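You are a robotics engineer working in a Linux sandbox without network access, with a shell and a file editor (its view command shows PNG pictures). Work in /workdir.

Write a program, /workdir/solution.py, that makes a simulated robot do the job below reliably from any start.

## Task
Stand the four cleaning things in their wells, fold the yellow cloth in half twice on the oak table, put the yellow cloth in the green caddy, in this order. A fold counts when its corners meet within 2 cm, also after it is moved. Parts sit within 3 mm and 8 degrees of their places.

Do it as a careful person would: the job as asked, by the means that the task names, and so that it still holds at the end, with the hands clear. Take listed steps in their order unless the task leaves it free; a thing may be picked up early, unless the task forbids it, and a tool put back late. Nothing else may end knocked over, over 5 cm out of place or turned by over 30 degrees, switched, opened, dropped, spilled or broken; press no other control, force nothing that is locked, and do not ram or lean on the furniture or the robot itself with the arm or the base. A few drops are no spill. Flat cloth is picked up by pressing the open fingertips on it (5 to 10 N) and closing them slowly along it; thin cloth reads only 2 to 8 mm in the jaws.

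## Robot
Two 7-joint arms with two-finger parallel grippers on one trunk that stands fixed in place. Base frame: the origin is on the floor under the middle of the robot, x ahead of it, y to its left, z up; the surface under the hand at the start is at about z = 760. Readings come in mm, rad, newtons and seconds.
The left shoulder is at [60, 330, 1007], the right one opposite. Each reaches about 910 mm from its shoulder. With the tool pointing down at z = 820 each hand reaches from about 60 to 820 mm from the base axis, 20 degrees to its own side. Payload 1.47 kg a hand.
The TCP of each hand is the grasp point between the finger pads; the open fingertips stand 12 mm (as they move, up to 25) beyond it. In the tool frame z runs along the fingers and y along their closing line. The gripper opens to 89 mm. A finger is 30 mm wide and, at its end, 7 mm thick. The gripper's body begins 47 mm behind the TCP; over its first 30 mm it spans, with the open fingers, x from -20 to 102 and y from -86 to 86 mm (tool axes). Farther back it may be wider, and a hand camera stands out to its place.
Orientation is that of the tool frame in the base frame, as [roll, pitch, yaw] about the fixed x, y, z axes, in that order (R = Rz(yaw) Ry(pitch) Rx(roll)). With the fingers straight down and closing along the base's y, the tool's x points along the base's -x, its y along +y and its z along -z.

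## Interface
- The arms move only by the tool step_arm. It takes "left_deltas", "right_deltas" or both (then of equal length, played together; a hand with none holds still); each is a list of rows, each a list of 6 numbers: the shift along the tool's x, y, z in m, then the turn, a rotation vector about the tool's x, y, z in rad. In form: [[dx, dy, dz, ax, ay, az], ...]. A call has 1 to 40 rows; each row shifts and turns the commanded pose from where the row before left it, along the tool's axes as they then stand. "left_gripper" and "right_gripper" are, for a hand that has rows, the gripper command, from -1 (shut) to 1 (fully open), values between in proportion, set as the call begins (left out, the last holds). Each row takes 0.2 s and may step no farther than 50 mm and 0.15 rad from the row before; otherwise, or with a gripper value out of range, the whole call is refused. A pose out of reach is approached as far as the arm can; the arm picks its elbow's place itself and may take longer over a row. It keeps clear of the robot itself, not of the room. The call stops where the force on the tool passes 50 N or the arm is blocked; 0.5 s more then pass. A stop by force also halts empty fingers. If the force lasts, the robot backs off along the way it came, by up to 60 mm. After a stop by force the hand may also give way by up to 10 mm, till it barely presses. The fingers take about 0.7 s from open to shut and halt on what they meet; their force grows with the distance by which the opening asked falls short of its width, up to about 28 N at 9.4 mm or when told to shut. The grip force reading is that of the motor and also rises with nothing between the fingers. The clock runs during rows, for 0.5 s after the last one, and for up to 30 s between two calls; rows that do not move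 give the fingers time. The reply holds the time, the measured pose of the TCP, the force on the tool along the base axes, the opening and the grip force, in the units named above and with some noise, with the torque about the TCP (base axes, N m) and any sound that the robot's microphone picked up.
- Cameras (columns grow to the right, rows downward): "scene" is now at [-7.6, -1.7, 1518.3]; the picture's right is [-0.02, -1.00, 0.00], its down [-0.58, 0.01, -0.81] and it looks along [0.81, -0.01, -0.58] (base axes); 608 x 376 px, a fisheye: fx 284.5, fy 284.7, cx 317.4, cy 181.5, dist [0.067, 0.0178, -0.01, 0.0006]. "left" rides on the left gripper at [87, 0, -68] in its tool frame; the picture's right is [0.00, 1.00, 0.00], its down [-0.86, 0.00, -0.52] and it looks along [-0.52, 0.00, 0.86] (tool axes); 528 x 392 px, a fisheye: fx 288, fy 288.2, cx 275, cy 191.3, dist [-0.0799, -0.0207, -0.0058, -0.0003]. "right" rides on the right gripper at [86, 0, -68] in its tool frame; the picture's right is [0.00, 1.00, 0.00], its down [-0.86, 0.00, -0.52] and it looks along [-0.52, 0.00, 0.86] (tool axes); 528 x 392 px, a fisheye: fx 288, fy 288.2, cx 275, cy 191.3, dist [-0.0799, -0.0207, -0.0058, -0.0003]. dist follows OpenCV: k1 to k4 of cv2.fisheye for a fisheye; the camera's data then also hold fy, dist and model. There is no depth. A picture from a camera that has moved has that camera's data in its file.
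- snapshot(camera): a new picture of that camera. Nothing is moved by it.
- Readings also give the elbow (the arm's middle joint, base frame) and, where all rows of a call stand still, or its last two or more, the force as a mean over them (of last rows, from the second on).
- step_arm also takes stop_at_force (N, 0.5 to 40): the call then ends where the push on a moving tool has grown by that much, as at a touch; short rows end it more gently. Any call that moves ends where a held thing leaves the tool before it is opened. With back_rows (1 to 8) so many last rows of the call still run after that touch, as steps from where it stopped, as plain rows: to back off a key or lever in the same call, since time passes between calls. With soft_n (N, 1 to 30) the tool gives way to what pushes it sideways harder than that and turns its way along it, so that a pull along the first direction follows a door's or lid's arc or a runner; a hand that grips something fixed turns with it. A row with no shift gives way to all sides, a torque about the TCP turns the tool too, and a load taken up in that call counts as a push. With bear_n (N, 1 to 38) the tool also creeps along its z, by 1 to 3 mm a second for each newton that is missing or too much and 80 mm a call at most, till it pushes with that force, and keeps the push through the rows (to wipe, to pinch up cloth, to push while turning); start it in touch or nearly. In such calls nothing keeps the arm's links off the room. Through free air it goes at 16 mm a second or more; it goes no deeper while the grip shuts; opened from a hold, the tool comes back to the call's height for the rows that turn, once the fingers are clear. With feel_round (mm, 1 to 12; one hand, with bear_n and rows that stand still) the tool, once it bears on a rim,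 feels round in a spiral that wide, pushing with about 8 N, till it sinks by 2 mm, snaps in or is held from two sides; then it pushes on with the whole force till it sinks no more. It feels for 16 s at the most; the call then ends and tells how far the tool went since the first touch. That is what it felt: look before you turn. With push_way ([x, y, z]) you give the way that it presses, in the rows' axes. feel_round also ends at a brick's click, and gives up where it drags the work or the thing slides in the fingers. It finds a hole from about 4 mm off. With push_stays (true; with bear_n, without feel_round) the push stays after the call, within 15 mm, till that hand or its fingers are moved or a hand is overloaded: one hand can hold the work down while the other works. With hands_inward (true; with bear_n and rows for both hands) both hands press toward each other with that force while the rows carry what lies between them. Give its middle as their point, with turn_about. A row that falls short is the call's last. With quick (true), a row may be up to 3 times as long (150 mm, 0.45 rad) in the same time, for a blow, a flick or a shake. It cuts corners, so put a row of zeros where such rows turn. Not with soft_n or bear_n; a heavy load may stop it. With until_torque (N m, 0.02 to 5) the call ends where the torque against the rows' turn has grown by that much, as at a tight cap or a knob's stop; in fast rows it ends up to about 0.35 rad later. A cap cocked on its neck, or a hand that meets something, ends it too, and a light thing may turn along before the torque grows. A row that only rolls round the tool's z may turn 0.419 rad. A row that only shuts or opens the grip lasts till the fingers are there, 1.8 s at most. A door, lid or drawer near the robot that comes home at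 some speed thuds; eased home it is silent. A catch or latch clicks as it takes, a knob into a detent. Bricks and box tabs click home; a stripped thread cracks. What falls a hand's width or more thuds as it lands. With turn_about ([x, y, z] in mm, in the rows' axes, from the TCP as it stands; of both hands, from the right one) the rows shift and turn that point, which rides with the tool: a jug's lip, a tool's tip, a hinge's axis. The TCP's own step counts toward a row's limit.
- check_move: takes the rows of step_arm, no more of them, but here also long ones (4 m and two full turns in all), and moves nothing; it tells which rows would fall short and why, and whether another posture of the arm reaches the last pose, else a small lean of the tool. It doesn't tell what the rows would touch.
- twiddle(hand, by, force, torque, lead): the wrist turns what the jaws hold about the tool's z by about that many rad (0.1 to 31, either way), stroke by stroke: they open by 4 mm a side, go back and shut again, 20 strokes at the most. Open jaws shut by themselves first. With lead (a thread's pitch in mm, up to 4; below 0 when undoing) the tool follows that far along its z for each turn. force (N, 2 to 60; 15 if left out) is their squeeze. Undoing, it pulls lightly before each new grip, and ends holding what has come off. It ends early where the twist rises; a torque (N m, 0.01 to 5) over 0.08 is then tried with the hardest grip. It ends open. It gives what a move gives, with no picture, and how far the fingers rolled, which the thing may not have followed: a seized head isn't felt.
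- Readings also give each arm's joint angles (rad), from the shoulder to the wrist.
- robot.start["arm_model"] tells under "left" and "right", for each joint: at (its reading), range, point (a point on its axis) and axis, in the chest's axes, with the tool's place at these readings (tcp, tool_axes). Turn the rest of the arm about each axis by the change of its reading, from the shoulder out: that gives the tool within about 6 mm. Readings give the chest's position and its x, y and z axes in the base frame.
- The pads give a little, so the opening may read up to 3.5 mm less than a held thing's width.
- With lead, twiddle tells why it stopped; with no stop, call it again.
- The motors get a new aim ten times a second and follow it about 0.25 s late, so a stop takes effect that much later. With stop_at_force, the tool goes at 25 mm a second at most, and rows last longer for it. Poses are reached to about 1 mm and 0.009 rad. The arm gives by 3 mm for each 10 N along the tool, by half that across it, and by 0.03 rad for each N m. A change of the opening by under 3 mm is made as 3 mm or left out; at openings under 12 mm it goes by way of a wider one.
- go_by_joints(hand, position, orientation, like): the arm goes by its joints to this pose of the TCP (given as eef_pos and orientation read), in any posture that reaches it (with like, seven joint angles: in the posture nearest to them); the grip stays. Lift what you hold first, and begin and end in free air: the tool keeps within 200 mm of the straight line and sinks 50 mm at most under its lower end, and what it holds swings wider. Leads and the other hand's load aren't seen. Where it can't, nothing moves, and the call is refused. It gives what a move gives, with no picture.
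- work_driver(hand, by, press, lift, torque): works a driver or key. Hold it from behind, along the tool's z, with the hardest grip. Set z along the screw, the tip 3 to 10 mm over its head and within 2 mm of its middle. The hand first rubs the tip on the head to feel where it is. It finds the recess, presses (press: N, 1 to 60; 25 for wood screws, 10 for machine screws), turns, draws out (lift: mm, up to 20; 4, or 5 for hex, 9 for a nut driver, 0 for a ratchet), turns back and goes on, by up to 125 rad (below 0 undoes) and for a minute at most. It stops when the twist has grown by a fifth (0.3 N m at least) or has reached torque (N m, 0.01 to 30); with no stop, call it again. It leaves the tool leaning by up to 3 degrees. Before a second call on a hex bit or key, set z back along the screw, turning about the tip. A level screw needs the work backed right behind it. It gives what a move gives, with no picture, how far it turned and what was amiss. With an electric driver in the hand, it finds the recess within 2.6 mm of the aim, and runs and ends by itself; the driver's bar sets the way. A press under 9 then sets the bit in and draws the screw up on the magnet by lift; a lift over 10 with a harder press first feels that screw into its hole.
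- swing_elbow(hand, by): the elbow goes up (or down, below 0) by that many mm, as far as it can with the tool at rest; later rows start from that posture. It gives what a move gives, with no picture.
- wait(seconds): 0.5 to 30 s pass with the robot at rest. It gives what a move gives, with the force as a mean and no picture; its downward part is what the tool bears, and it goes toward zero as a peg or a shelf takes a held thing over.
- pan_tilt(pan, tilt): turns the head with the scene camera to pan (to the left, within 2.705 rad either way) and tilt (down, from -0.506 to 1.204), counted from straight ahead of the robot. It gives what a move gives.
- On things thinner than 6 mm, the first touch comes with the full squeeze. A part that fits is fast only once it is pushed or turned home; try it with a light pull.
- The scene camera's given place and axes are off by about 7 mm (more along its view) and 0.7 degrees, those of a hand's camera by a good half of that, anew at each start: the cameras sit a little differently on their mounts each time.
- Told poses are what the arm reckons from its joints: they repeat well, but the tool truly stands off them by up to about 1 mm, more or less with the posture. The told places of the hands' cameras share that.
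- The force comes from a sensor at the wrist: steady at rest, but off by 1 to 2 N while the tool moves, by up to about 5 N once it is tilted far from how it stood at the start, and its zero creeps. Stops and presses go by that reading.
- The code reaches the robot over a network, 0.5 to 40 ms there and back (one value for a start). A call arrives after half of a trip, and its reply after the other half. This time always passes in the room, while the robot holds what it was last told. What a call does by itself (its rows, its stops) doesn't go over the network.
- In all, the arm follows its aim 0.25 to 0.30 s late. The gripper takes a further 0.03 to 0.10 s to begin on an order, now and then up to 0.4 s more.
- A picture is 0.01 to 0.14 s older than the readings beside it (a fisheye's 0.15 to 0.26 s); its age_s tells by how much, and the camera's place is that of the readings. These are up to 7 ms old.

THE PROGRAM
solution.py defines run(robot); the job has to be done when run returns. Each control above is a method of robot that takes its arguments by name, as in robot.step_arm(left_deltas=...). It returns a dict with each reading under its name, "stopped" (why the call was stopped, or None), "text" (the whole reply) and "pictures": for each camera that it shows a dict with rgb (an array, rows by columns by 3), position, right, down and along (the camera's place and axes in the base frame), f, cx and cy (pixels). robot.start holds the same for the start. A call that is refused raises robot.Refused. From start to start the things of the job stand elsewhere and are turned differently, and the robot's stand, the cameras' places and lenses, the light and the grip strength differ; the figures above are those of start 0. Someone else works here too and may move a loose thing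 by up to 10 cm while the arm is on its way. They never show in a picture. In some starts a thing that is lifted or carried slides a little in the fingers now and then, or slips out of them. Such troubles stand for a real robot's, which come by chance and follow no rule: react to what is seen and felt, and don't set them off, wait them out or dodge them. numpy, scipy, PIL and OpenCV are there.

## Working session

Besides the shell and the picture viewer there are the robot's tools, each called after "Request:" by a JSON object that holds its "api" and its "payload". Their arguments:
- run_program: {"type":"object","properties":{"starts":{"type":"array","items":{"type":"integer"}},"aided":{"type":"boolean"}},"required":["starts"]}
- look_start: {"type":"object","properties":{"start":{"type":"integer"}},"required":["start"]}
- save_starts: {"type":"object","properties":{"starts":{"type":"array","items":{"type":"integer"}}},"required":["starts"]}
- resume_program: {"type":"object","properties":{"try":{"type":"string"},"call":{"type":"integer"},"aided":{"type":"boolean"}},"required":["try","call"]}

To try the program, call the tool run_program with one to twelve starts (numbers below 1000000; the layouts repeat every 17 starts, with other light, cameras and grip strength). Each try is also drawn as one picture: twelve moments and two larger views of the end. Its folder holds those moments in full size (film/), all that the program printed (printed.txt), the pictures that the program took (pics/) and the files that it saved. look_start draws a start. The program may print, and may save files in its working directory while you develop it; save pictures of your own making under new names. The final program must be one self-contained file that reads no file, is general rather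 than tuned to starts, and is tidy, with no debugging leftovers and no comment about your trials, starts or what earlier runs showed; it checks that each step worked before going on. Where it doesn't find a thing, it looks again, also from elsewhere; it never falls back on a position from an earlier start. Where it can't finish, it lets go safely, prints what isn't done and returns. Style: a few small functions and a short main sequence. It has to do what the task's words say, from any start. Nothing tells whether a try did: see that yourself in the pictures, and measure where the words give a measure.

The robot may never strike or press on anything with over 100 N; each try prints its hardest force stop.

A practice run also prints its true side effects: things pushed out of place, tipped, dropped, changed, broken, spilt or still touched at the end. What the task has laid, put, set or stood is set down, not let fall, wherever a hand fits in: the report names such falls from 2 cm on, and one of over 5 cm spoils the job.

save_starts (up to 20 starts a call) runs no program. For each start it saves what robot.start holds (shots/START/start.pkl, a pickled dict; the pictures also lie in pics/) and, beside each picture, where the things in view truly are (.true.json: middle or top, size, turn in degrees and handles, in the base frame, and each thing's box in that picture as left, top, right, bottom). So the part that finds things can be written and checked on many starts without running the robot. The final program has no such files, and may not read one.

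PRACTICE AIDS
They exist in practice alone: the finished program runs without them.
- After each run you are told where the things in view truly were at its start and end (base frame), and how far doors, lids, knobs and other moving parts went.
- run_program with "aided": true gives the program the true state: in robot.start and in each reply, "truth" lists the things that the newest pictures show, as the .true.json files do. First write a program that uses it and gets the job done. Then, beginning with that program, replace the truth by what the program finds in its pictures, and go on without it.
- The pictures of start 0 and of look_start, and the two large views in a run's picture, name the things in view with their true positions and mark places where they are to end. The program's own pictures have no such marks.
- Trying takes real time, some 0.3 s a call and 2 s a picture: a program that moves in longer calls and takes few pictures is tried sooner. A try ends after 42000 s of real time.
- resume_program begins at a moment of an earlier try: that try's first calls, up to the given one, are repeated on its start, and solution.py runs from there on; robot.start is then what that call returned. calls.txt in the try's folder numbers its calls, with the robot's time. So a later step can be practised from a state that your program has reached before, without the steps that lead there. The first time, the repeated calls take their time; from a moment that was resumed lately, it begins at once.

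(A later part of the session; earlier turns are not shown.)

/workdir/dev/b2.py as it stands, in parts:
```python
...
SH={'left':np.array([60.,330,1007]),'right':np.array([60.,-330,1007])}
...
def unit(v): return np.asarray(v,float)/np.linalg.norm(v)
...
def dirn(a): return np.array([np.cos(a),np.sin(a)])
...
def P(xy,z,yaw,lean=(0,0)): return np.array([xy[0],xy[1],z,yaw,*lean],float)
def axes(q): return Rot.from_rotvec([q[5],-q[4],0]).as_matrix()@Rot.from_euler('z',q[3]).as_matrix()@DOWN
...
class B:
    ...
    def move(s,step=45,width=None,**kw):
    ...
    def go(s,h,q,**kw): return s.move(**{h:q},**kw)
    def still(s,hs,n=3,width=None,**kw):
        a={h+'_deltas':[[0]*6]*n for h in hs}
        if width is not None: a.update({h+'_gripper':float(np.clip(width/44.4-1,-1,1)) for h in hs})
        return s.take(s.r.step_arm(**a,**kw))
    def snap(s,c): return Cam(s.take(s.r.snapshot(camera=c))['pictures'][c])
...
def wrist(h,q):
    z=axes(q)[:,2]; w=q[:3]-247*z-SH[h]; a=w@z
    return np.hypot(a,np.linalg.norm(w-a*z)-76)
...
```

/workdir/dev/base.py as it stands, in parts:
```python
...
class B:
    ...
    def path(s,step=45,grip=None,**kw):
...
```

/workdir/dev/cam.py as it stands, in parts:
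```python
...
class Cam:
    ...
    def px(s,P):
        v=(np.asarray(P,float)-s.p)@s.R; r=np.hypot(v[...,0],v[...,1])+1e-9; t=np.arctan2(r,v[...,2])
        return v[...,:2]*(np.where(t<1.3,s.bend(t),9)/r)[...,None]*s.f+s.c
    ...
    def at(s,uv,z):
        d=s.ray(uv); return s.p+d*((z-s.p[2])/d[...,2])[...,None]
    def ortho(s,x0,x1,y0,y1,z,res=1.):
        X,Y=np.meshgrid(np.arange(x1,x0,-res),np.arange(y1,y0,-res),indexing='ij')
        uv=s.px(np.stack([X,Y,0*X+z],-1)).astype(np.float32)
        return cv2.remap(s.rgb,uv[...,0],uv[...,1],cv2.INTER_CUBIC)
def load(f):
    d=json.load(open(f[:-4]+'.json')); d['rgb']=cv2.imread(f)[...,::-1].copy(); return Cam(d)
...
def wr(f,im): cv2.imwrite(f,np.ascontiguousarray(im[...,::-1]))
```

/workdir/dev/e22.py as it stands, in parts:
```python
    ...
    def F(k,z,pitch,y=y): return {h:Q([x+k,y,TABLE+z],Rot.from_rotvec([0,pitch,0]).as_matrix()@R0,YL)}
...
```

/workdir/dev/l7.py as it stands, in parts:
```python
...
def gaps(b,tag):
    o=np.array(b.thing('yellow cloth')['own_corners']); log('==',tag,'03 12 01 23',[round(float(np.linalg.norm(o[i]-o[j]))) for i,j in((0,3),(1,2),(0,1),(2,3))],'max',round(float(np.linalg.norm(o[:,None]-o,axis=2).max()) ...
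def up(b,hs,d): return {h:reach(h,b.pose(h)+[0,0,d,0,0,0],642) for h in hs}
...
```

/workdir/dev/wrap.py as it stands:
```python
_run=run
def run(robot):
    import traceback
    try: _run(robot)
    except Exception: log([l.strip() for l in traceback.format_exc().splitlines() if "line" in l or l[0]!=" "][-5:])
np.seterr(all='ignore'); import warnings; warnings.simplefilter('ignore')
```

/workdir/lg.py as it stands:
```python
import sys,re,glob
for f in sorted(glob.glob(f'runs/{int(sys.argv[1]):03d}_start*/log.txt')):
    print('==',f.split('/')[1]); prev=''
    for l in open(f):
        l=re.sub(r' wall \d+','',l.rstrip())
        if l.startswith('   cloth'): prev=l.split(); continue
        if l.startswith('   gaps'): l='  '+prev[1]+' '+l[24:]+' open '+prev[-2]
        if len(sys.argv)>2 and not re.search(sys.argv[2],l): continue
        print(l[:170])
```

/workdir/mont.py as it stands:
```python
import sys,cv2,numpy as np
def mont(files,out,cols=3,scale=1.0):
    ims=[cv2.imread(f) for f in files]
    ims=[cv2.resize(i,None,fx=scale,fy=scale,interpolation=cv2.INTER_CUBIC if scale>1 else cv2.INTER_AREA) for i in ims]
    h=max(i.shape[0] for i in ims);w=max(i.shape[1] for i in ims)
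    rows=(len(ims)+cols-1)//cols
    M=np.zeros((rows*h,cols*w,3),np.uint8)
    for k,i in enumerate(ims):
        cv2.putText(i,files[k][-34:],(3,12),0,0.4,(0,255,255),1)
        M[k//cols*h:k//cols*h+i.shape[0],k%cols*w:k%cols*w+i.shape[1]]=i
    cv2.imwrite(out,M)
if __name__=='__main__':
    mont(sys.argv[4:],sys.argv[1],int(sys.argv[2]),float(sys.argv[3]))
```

View /workdir/v/a.png

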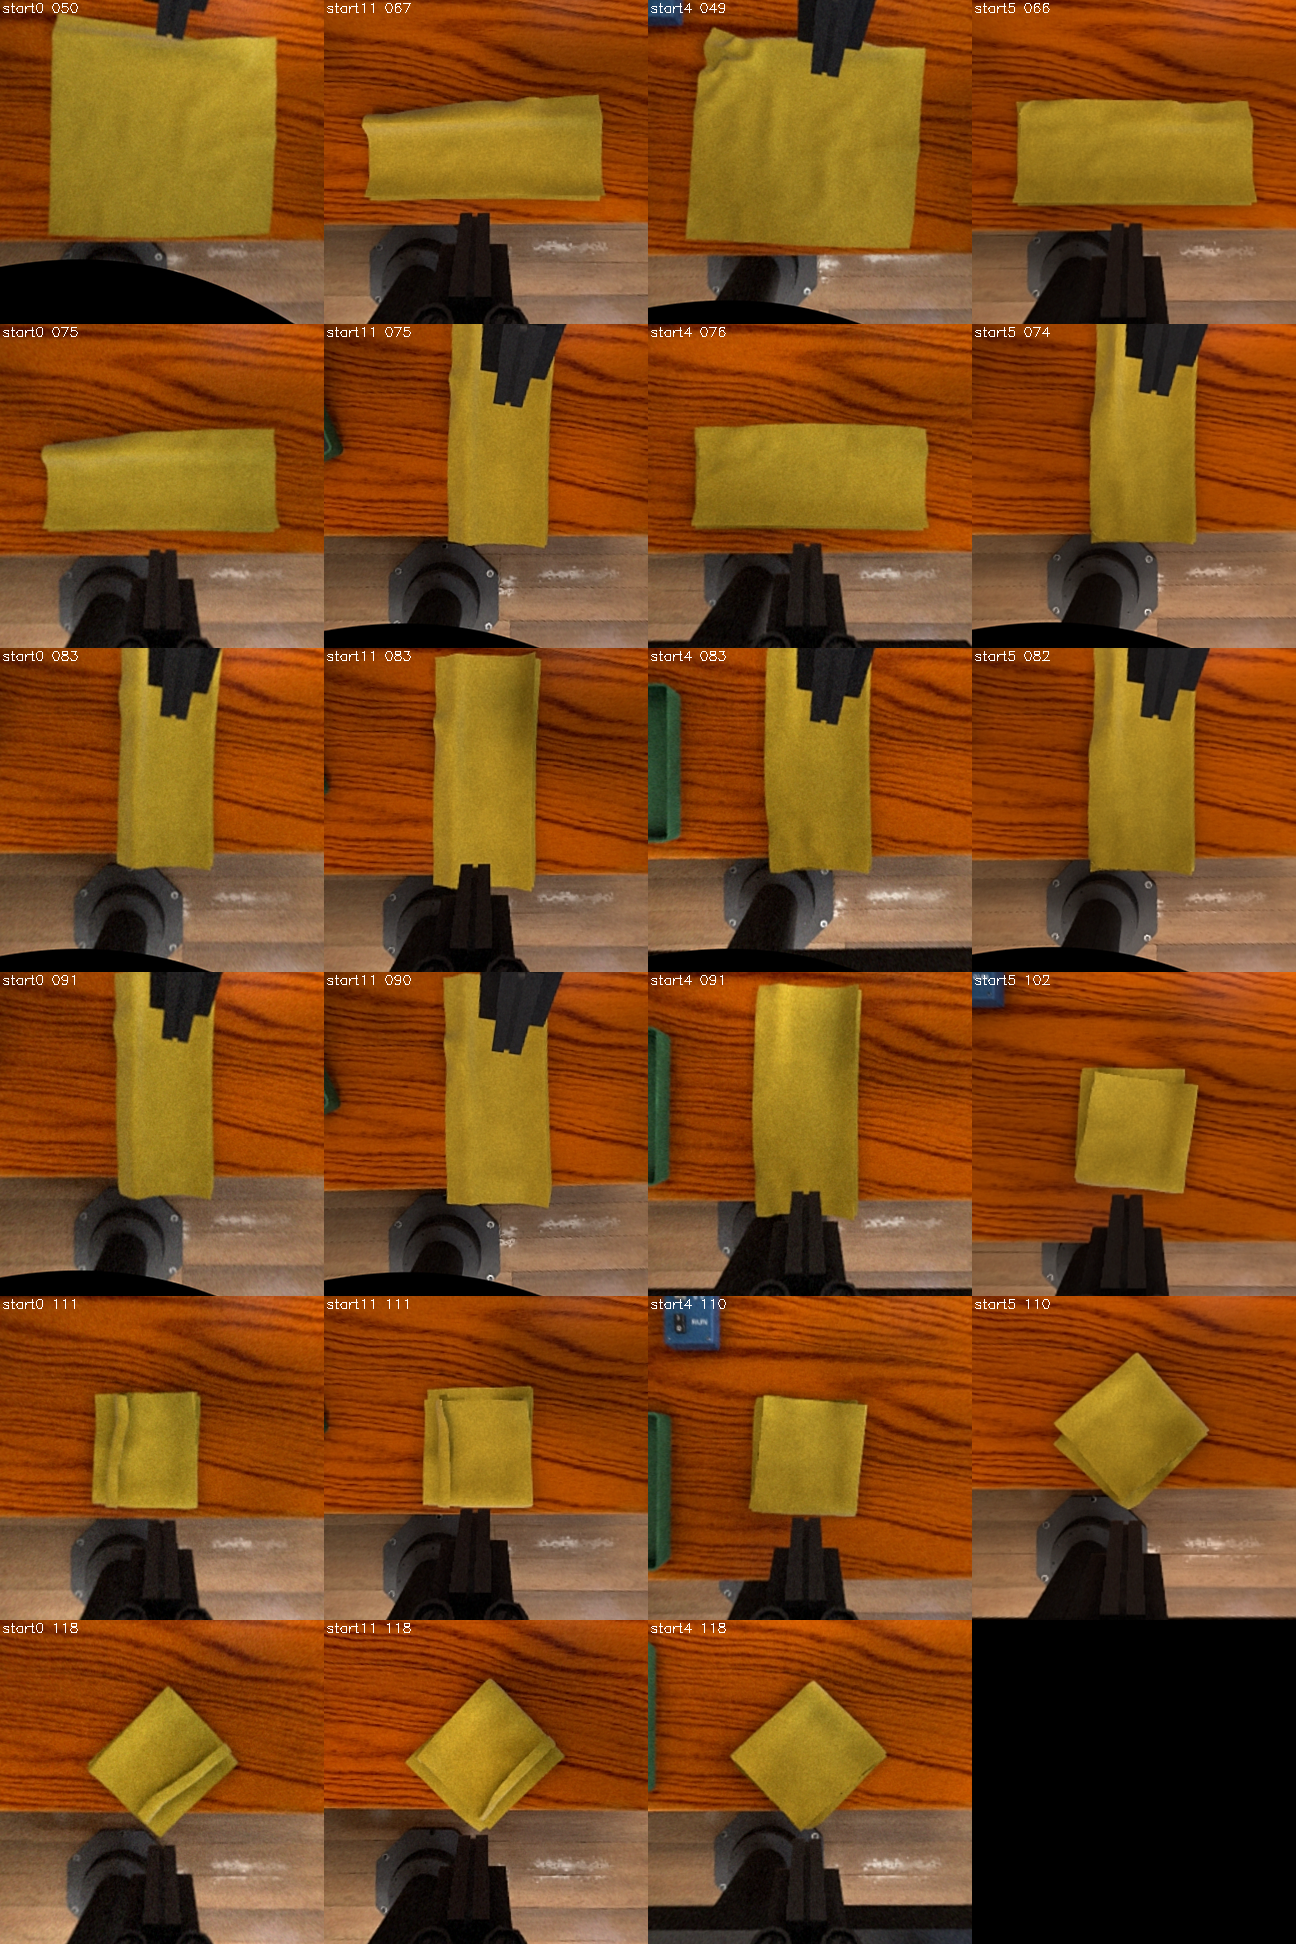

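```bash
cd /workdir; python - <<'E'
import glob,sys
from mont import mont
fs=[]
for s in (4,5): fs+=sorted(glob.glob(f'runs/025_start{s}/pics/*left.png'))[-4:]
mont(fs,'v/a.png',4,.95)
E
python lg.py 25 'hang3|laid3|laid2' | sed 's/03 12 01 23 //; s/, / /g' | cut -c1-150
```

```text
== 025_start0
== laid2 [49 10 63 45] max 70 open 0.23 top 807.0 [[556 -110 799] [585 -69 761] [594 -65 762] [568 -63 799]] t 149.3
== hang3 [55 11 49 5] max 55 open 0.1 top 1071.0 [[498 -24 1030] [494 -63 1060] [494 -56 1069] [496 -60 1071]] t 183.0
== laid3 [54 12 51 3] max 54 open 0.22 top 804.0 [[501 200 771] [518 157 792] [511 160 801] [512 159 804]] t 190.4
== 025_start11
== laid2 [34 7 71 56] max 76 open 0.24 top 804.0 [[532 -145 802] [585 -123 761] [591 -119 762] [550 -116 800]] t 135.5
== 025_start2
== 025_start4
== laid2 [15 8 52 43] max 57 open 0.25 top 802.0 [[531 -89 801] [564 -82 761] [571 -79 762] [545 -90 795]] t 136.8
== hang3 [3 7 10 12] max 12 open 0.09 top 1071.0 [[396 -53 1062] [393 -62 1064] [394 -61 1071] [395 -51 1064]] t 171.7
== laid3 [2 7 12 12] max 13 open 0.24 top 802.0 [[404 84 795] [410 74 795] [408 74 802] [403 83 796]] t 178.5
== 025_start5
== laid2 [33 31 52 34] max 59 open 0.26 top 800.0 [[564 -98 800] [596 -111 761] [605 -81 761] [587 -105 777]] t 125.7
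== hang3 [2 31 12 17] max 31 open 0.1 top 1070.0 [[446 -54 1053] [443 -46 1044] [444 -62 1070] [445 -56 1054]] t 158.9
== laid3 [4 29 10 18] max 29 open 0.24 top 800.0 [[454 284 784] [459 290 777] [442 284 800] [451 282 784]] t 165.8
```

View /workdir/v/a.png

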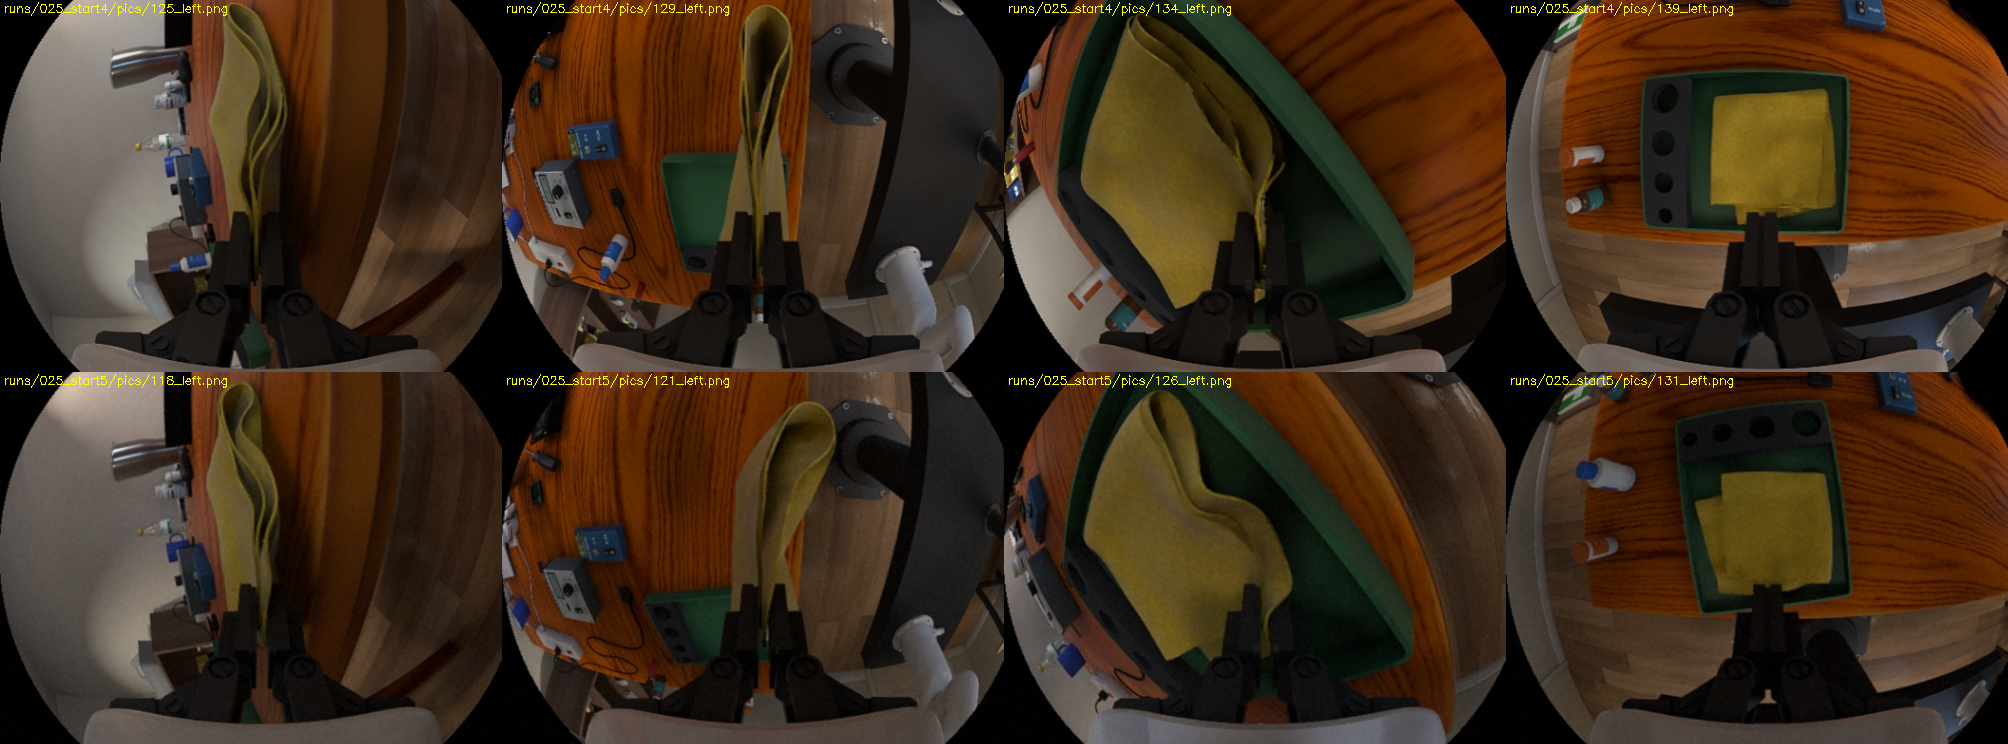

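```bash
cd /workdir
ls runs/019_start8/pics/*.png | tr '\n' ' '; python mont.py v/a.png 4 .95 $(ls runs/019_start8/pics/*left.png | sed -n '2,13p')
```

```text
runs/019_start8/pics/000_left.png runs/019_start8/pics/000_right.png runs/019_start8/pics/000_scene.png runs/019_start8/pics/004_scene.png runs/019_start8/pics/006_left.png runs/019_start8/pics/008_left.png runs/019_start8/pics/010_left.png runs/019_start8/pics/013_left.png runs/019_start8/pics/016_left.png runs/019_start8/pics/018_left.png runs/019_start8/pics/020_left.png runs/019_start8/pics/023_left.png runs/019_start8/pics/025_left.png runs/019_start8/pics/027_left.png runs/019_start8/pics/030_left.png runs/019_start8/pics/034_left.png runs/019_start8/pics/037_left.png runs/019_start8/pics/041_left.png runs/019_start8/pics/044_left.png runs/019_start8/pics/047_scene.png 
```

View /workdir/v/a.png

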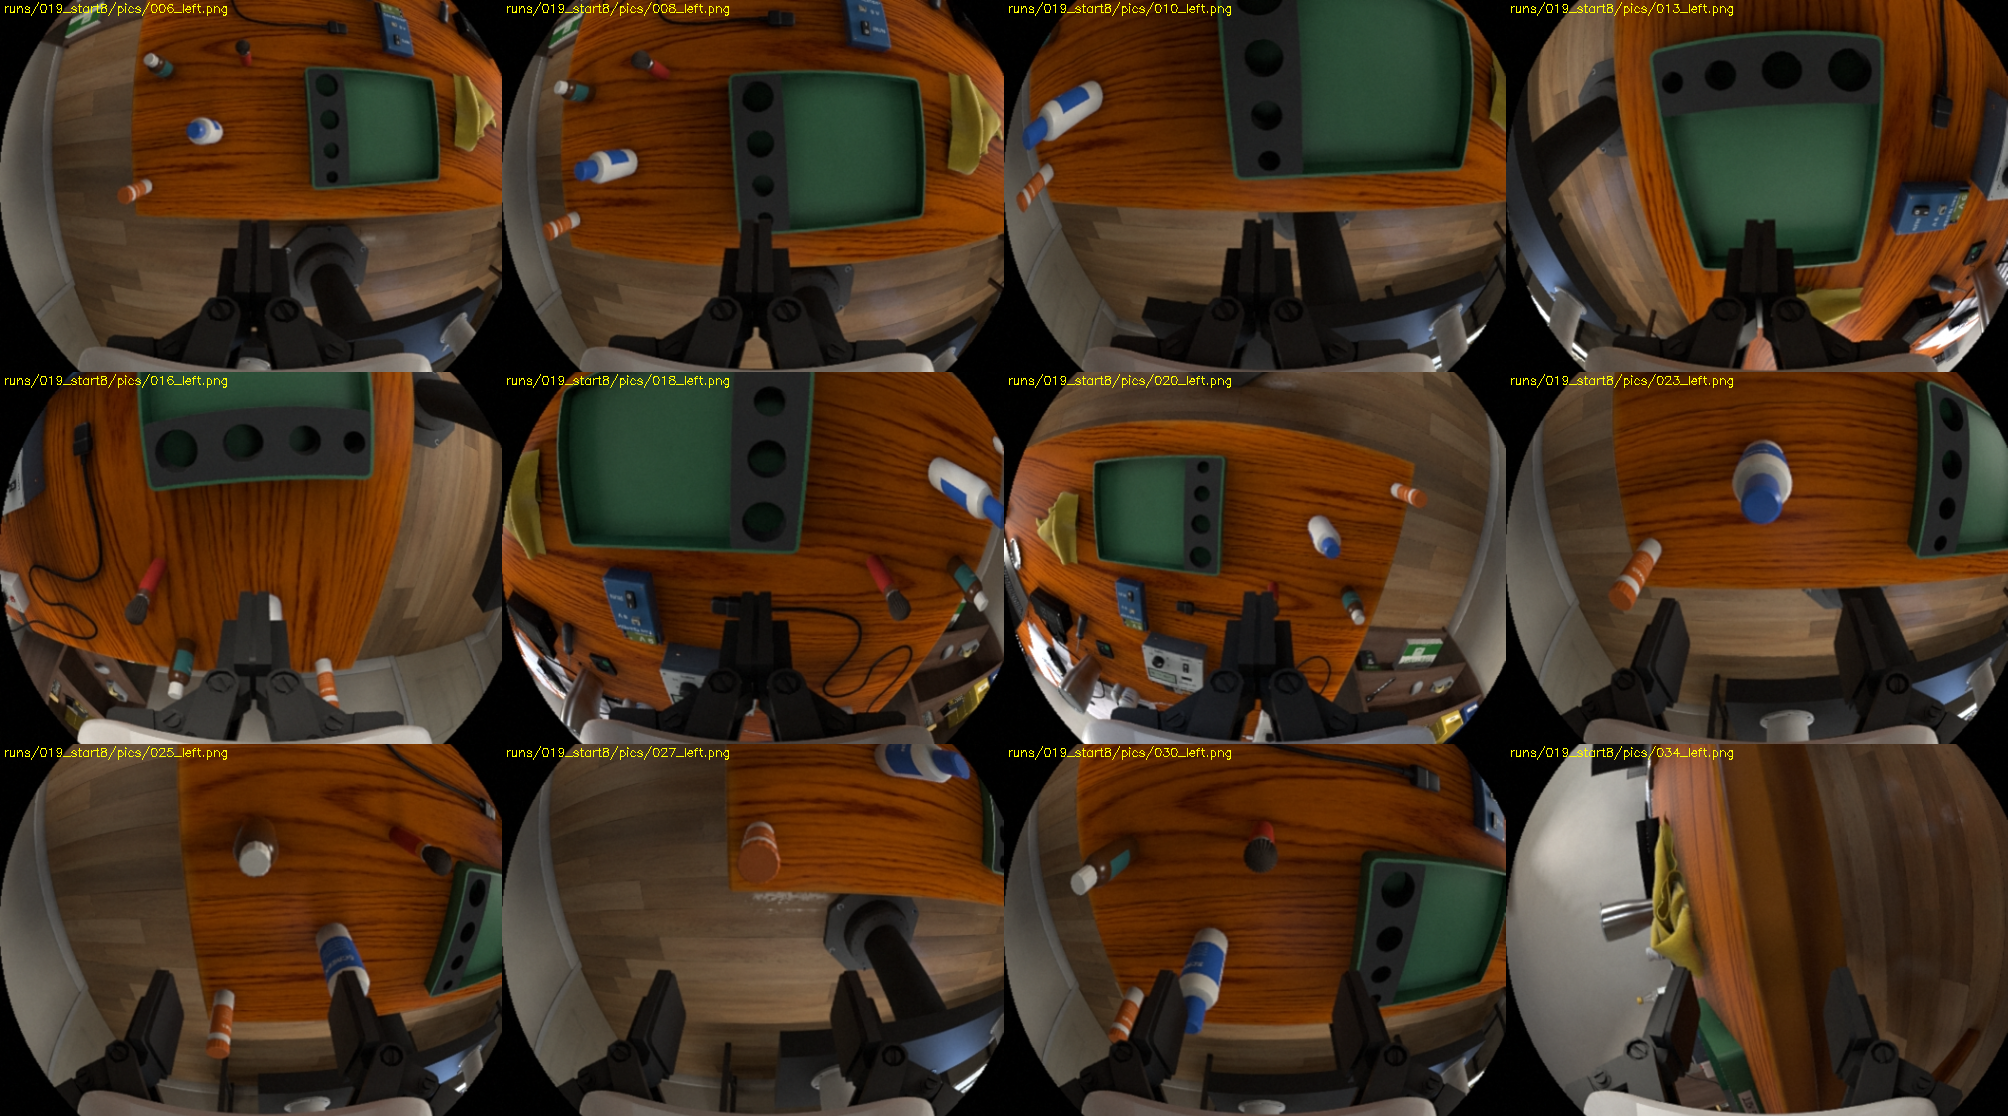

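```bash
cd /workdir; cat > dev/cal.py <<'E'
import sys,glob,json,copy,itertools; sys.path.insert(0,'/workdir/dev')
from cam import *
from scipy.optimize import least_squares
from scipy.spatial.transform import Rotation as Rot
def shifted(c,m):
    d=copy.copy(c); d.p=c.p+c.R@m[:3]; d.R=c.R@Rot.from_rotvec(m[3:]/300).as_matrix(); return d
def wood(im):
    f=cv2.GaussianBlur(im,(0,0),1).astype(float)+2
    return (f[...,1]/f[...,0]<.6)&(f[...,2]/f[...,0]<.3)
def matches(a,b,c,r=200):
    ims=[k.ortho(c[0]-r,c[0]+r,c[1]-r,c[1]+r,760) for k in(a,b)]; ok=wood(ims[0])&wood(ims[1])
    g=[im[...,:2].sum(2,dtype=np.float32) for im in ims]; g=[cv2.GaussianBlur(x,(0,0),1)/(cv2.GaussianBlur(x,(0,0),8)+5) for x in g]
    out=[]
    for i,j in itertools.product(range(40,2*r-40,20),repeat=2):
        if ok[i-24:i+25,j-24:j+25].mean()<.95: continue
        s=cv2.matchTemplate(g[1][i-40:i+41,j-40:j+41],g[0][i-24:i+25,j-24:j+25],cv2.TM_CCOEFF_NORMED); k=np.unravel_index(s.argmax(),s.shape)
        if s.max()>.7: p=np.array([c[0]+r-i,c[1]+r-j,760.]); out.append([a.px(p),b.px(p-[k[0]-16,k[1]-16,0])])
    return np.array(out).reshape(-1,2,2)
def calibrate(cams,c):
    M=[(a,b,matches(a,b,c)) for a,b in itertools.combinations(cams,2)]
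    f=lambda m:np.concatenate([(shifted(a,m).at(u[:,0],760)-shifted(b,m).at(u[:,1],760))[:,:2].ravel() for a,b,u in M]+[m/4])
    r=least_squares(f,np.zeros(6),loss='soft_l1',f_scale=.7); return r.x,[len(m[2]) for m in M],np.median(abs(r.fun))
if __name__=='__main__':
  for s in(4,8,11,13):
    C=[load(f) for f in sorted(glob.glob(f'runs/019_start{s}/pics/*left.png'))[1:12]]; c=C[2].p[:2]+[-30,30]
    for idx in([2,5],[2,4,5],[0,2,4,5],[0,6],list(range(7))):
        m,n,e=calibrate([C[i] for i in idx],c); print(s,idx,m.round(1),n if len(n)<7 else sum(n),round(e,2))
E
python dev/cal.py
```

```text
4 [2, 5] [ 2.9  1.2  1.2 -2.5 -0.6 -0.6] [16] 0.19
4 [2, 4, 5] [  3.1   2.6   4.8   1.  -13.9  26.2] [18, 16, 53] 0.46
4 [0, 2, 4, 5] [ 1.7  4.6 -1.8 -0.3  0.6  1.1] [7, 50, 45, 18, 16, 53] 0.41
4 [0, 6] [ 1.   2.9  1.4 -1.9  1.4 -0.2] [68] 0.26
4 [0, 1, 2, 3, 4, 5, 6] [ 2.   0.8 -0.3 -3.1  0.5  0.1] 765 1.14
8 [2, 5] [ 2.8 -3.5  1.8 -0.6 -0.6 -0.6] [38] 0.24
8 [2, 4, 5] [  4.2 -18.   35.8   0.3 -10.7  17.1] [55, 38, 72] 0.32
8 [0, 2, 4, 5] [ 2.8 -2.4 -6.  -3.1 -3.1  5.9] [54, 84, 67, 55, 38, 72] 0.7
8 [0, 6] [ 2.7  0.2  2.4 -1.1  0.  -0.7] [90] 0.33
8 [0, 1, 2, 3, 4, 5, 6] [ 0.5 -6.6 -1.1 -5.7  0.9  3.5] 1083 0.75
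11 [2, 5] [-4.9  0.6  1.1 -1.7  0.2  0.3] [11] 0.86
11 [2, 4, 5] [-2.5 -8.  16.3 -3.6 -1.3 -0. ] [3, 11, 25] 0.5
11 [0, 2, 4, 5] [-2.9  2.1 -5.7 -3.5 -1.6  0.5] [22, 26, 37, 3, 11, 25] 0.65
11 [0, 6] [  0.6 -29.1 195.4  -3.7  -2.1   0.2] [39] 0.35
11 [0, 1, 2, 3, 4, 5, 6] [-2.3  1.2 -5.8 -4.8 -2.2 -1.6] 599 1.06
13 [2, 5] [ 0.5 -3.1  0.4 -1.4 -0.8 -0.7] [31] 0.17
13 [2, 4, 5] [  2.4  -5.4   6.   -1.  -14.4  23.7] [39, 31, 63] 0.23
13 [0, 2, 4, 5] [ 0.3  0.5 -7.3 -1.2 -0.1 -0.8] [37, 69, 63, 39, 31, 63] 0.52
13 [0, 6] [ 3.3  0.4  2.  -0.4 -2.  -0.9] [86] 0.36
13 [0, 1, 2, 3, 4, 5, 6] [ 0.9  0.4 -7.7 -1.3 -0.7 -0.8] 962 0.49
```

```bash
cd /workdir; cat > /tmp/t.py <<'E'
import sys,glob; sys.path.insert(0,'dev')
from cam import *
def rect(c,o,a,z,w=140,h=110,res=.4):
    u,v=np.meshgrid(np.arange(-w,w,res),np.arange(h,-h,-res)); e=np.array([np.cos(a),np.sin(a)]); n=np.array([-e[1],e[0]])
    X=o+u[...,None]*e+v[...,None]*n; uv=c.px(np.dstack([X,0*u+z])).astype(np.float32); im=cv2.remap(c.rgb,uv[...,0],uv[...,1],cv2.INTER_CUBIC)
    im=(255*(im/255.)**.55).astype(np.uint8)
    for k in range(-140,140,10): im[:6+6*(k%50==0),int((k+w)/res)]=255
    for k in range(-100,110,10): im[int((h-k)/res),:6+6*(k%50==0)]=255
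    return im
C=[load(f) for f in sorted(glob.glob('runs/019_start8/pics/*left.png'))[1:12]]
print(json.load(open('runs/019_start8/pics/010_left.json')))
wr('v/a.png',np.vstack([np.hstack([rect(C[i],np.array([640,100.]),np.radians(-86),786) for i in r]) for r in((1,3),(5,6))]))
E
python /tmp/t.py
```

```text
{'position': [659.7, 192.8, 997.5], 'right': [0.0023, -1.0, -0.004], 'down': [-0.8589, -0.0041, 0.5121], 'along': [-0.5122, 0.0023, -0.8589], 'f': 288.0, 'cx': 275.0, 'cy': 191.3, 'fy': 288.2, 'dist': [-0.0799, -0.0207, -0.0058, -0.0003], 'model': 'fisheye', 'age_s': 0.215}
```

View /workdir/v/a.png

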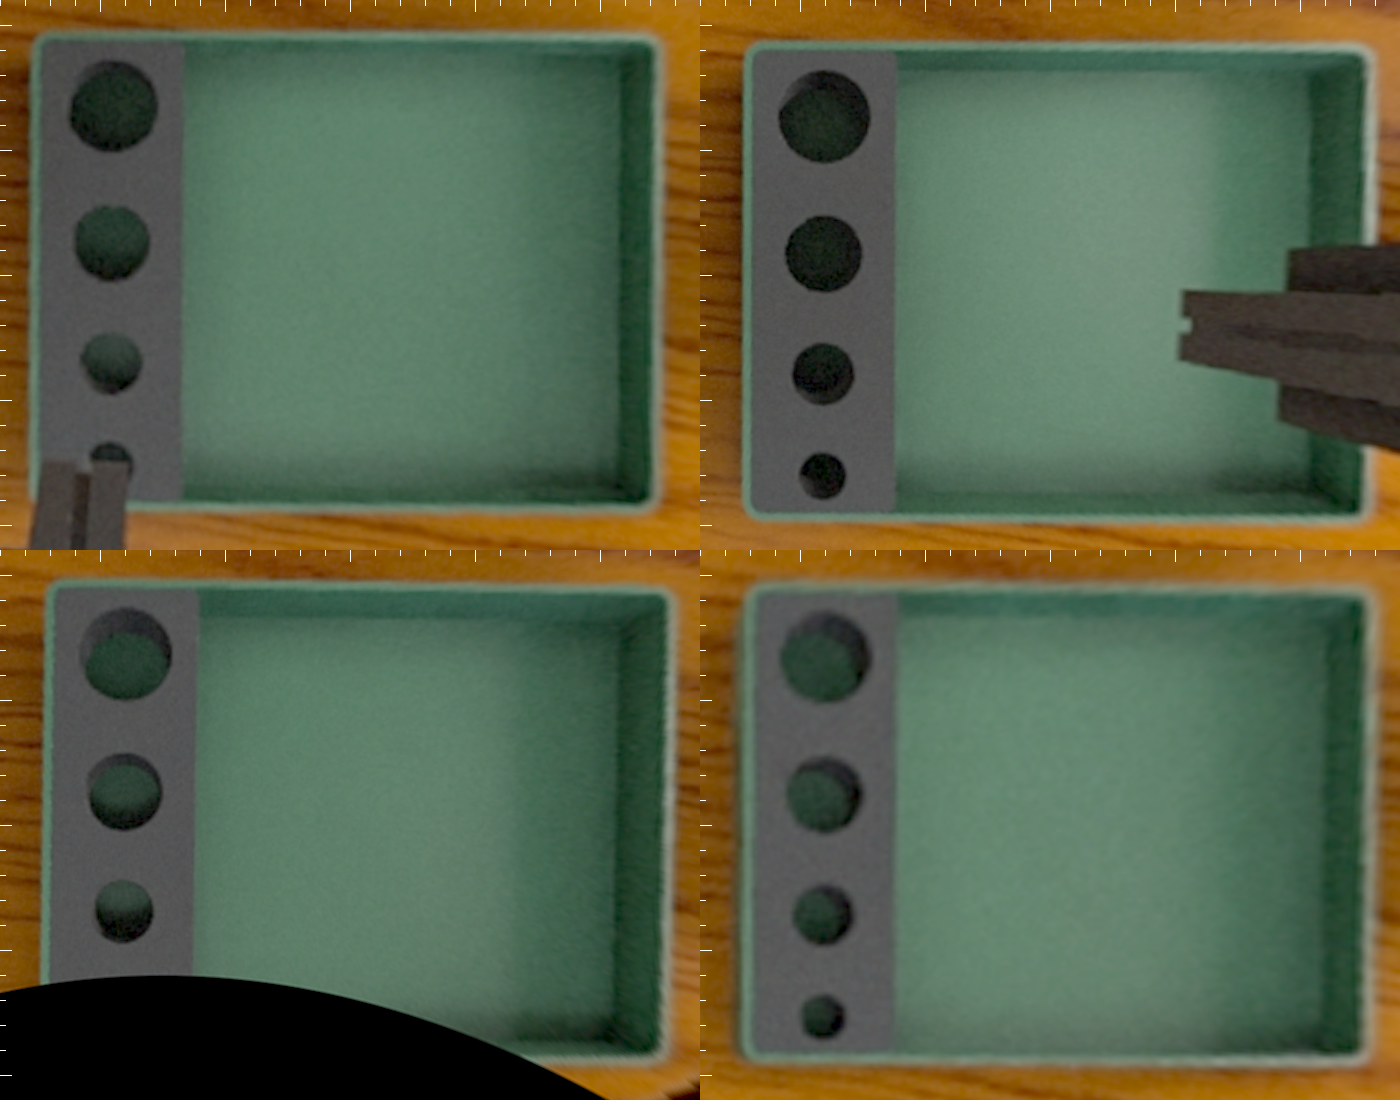

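```bash
cd /workdir; cat > /tmp/t.py <<'E'
import sys,glob; sys.path.insert(0,'dev')
from cam import *
N=('screen spray','alcohol bottle','swab tube','lens brush')
def side(c,p,res=.3):
    d=p-c.p[:2]; d/=np.linalg.norm(d); n=np.array([d[1],-d[0]])
    u,z=np.meshgrid(np.arange(-30,30,res),np.arange(890,750,-res)); uv=c.px(np.dstack([p+u[...,None]*n,z])).astype(np.float32)
    im=cv2.remap(c.rgb,uv[...,0],uv[...,1],cv2.INTER_CUBIC); im=(255*(im/255.)**.7).astype(np.uint8)
    for k in range(760,890,10): im[int((890-k)/res),:6+6*((k-760)%50==0)]=255
    for k in range(-20,30,10): im[:6,int((k+30)/res)]=255
    return im
rows=[[],[]]
for n in N:
    L=[]
    for s in(4,8,11,13):
        T={}
        for f in glob.glob(f'shots/{s}/*.true.json')+glob.glob(f'shots/{s}/pics/*.true.json'):
            t=json.load(open(f)); t=t if isinstance(t,list) else t['things']
            T.update({x['name']:x for x in t})
        if n not in T: continue
        p=np.array(T[n]['centre'][:2])
        for f in glob.glob(f'runs/019_start{s}/pics/*left.png'):
            c=load(f); uv=c.px(np.array([[*p,760],[*p,880]])); r=np.linalg.norm(p-c.p[:2])
            if (abs(uv-[264,170])<[235,160]).all() and (uv[:,1].max()<230 or abs(uv[0,0]-275)>120) and r>1.1*(c.p[2]-800): L.append((np.hypot(r,c.p[2]-800),c,p))
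    L.sort(key=lambda x:x[0])
    for i in range(4): rows[i//2].append(side(*L[min(i,len(L)-1)][1:]))
wr('v/a.png',np.vstack([np.hstack(r) for r in rows]))
E
python /tmp/t.py; ls shots/4 shots/4/pics
```

```text
shots/4:
pics
start.pkl

shots/4/pics:
000_left.json
000_left.png
000_left.true.json
000_right.json
000_right.png
000_right.true.json
000_scene.json
000_scene.png
000_scene.true.json
```

View /workdir/v/a.png

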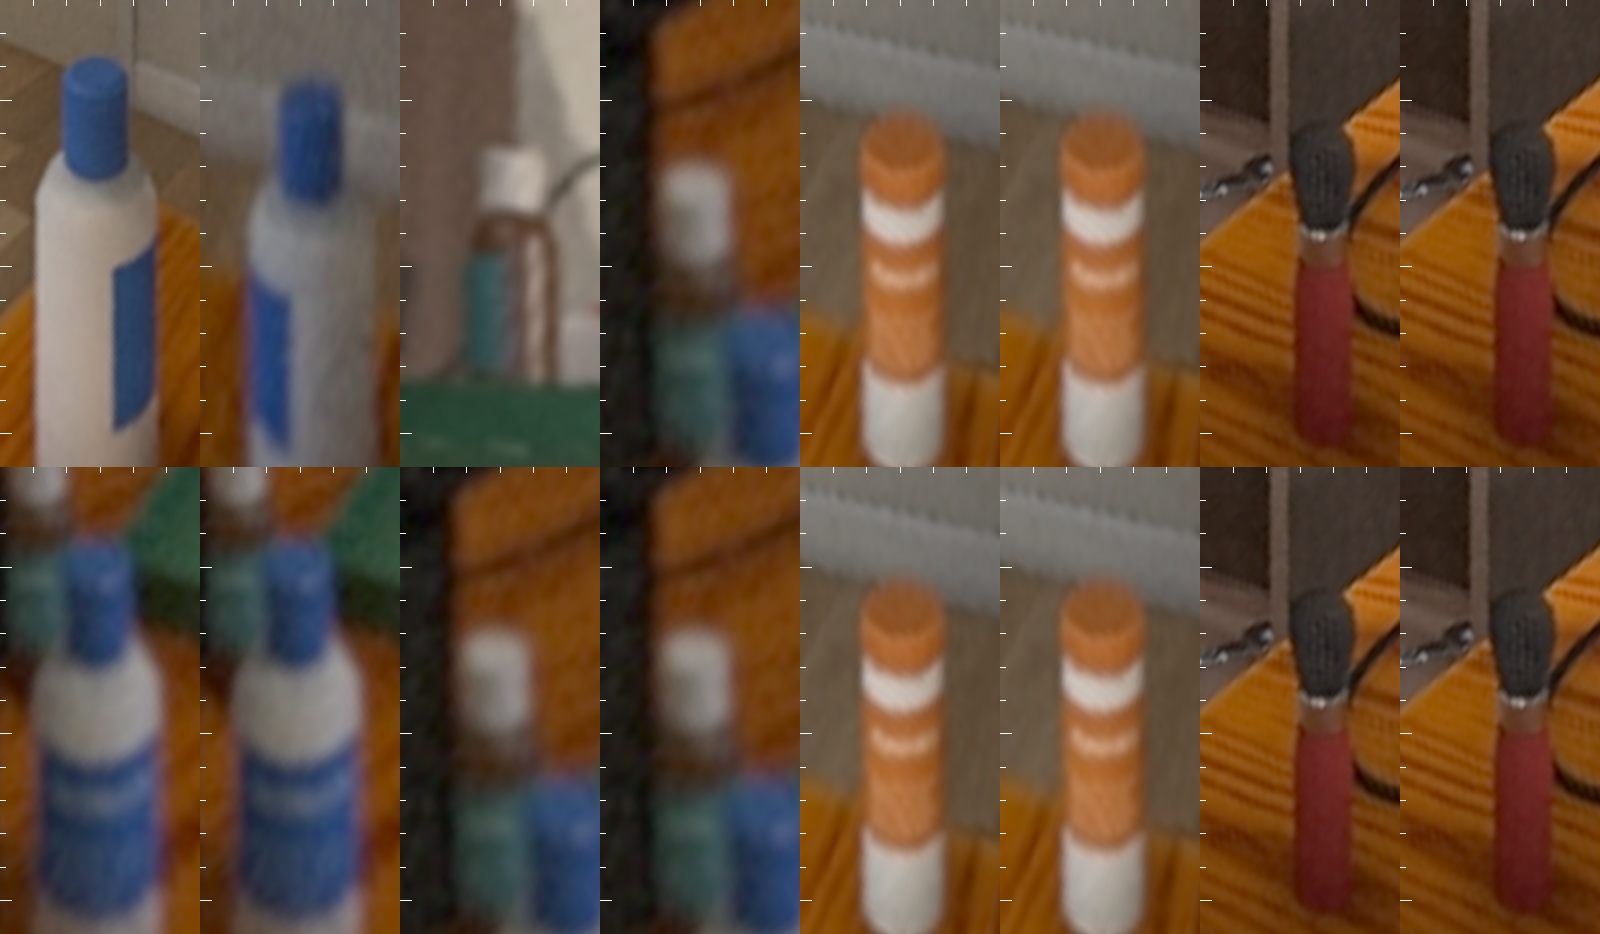

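```bash
cd /workdir
cat > dev/e23.py <<'E'
import json
NAMES=('screen spray','alcohol bottle','swab tube','lens brush')
def run(robot):
    b=B(robot); T={x['name']+('T' if 'top' in x else ''):x for x in b.truth}; tags=[]
    def S(c,tag):
        robot.wait(seconds=.5); b.snap(c); tags.append((c,tag)); T.update({x['name']+('T' if 'top' in x else ''):x for x in b.truth}); json.dump(dict(tags=tags,T=T,log=LG),open('tags.json','w'))
        LG.append({n:T[n]['centre'] for n in T if n in NAMES or n=='green caddy'})
    LG=[]
    def L(p,z,yaw,lean,tag,h='left'):
        lv=-lean*dirn(yaw)
        for _ in range(40):
            q=P(p,z,yaw,lv); q[:3]-=axes(q)@[87,0,-68]
            if wrist(h,q)<630: break
            lv=lv+.02*unit(q[:2]-SH[h][:2])
        b.go(h,q); S(h,tag)
    robot.pan_tilt(pan=0,tilt=.75)
    b.move(left=P([330,520],1100,-.2),right=P([330,-520],1100,-1.2),width=0); S('scene','scene')
    L([560,250],1130,-.4,.3,'o0'); L([600,200],1160,-pi/2,.4,'o1'); L([620,330],1160,-pi,.4,'o2'); L([600,380],1130,-1.5*pi,.4,'o3')
    c=np.array(T['green caddy']['centre'][:2]); a=np.radians(T['green caddy']['yaw']); w=c-94*dirn(a)
    L(c,1070,-pi,.4,'caddy')
    for v in(66.4,-77.2): L(w+v*dirn(a+pi/2),1010,-pi,0,'well')
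    b.still(['left'],1,width=60)
    for n in NAMES: L(T[n]['centre'][:2],1010,-pi,0,n)
    b.go('left',P([400,480],1100,-pi))
E
cat dev/b2.py dev/cam.py dev/l7.py dev/e23.py dev/wrap.py > solution.py
```

```text
(no output)
```

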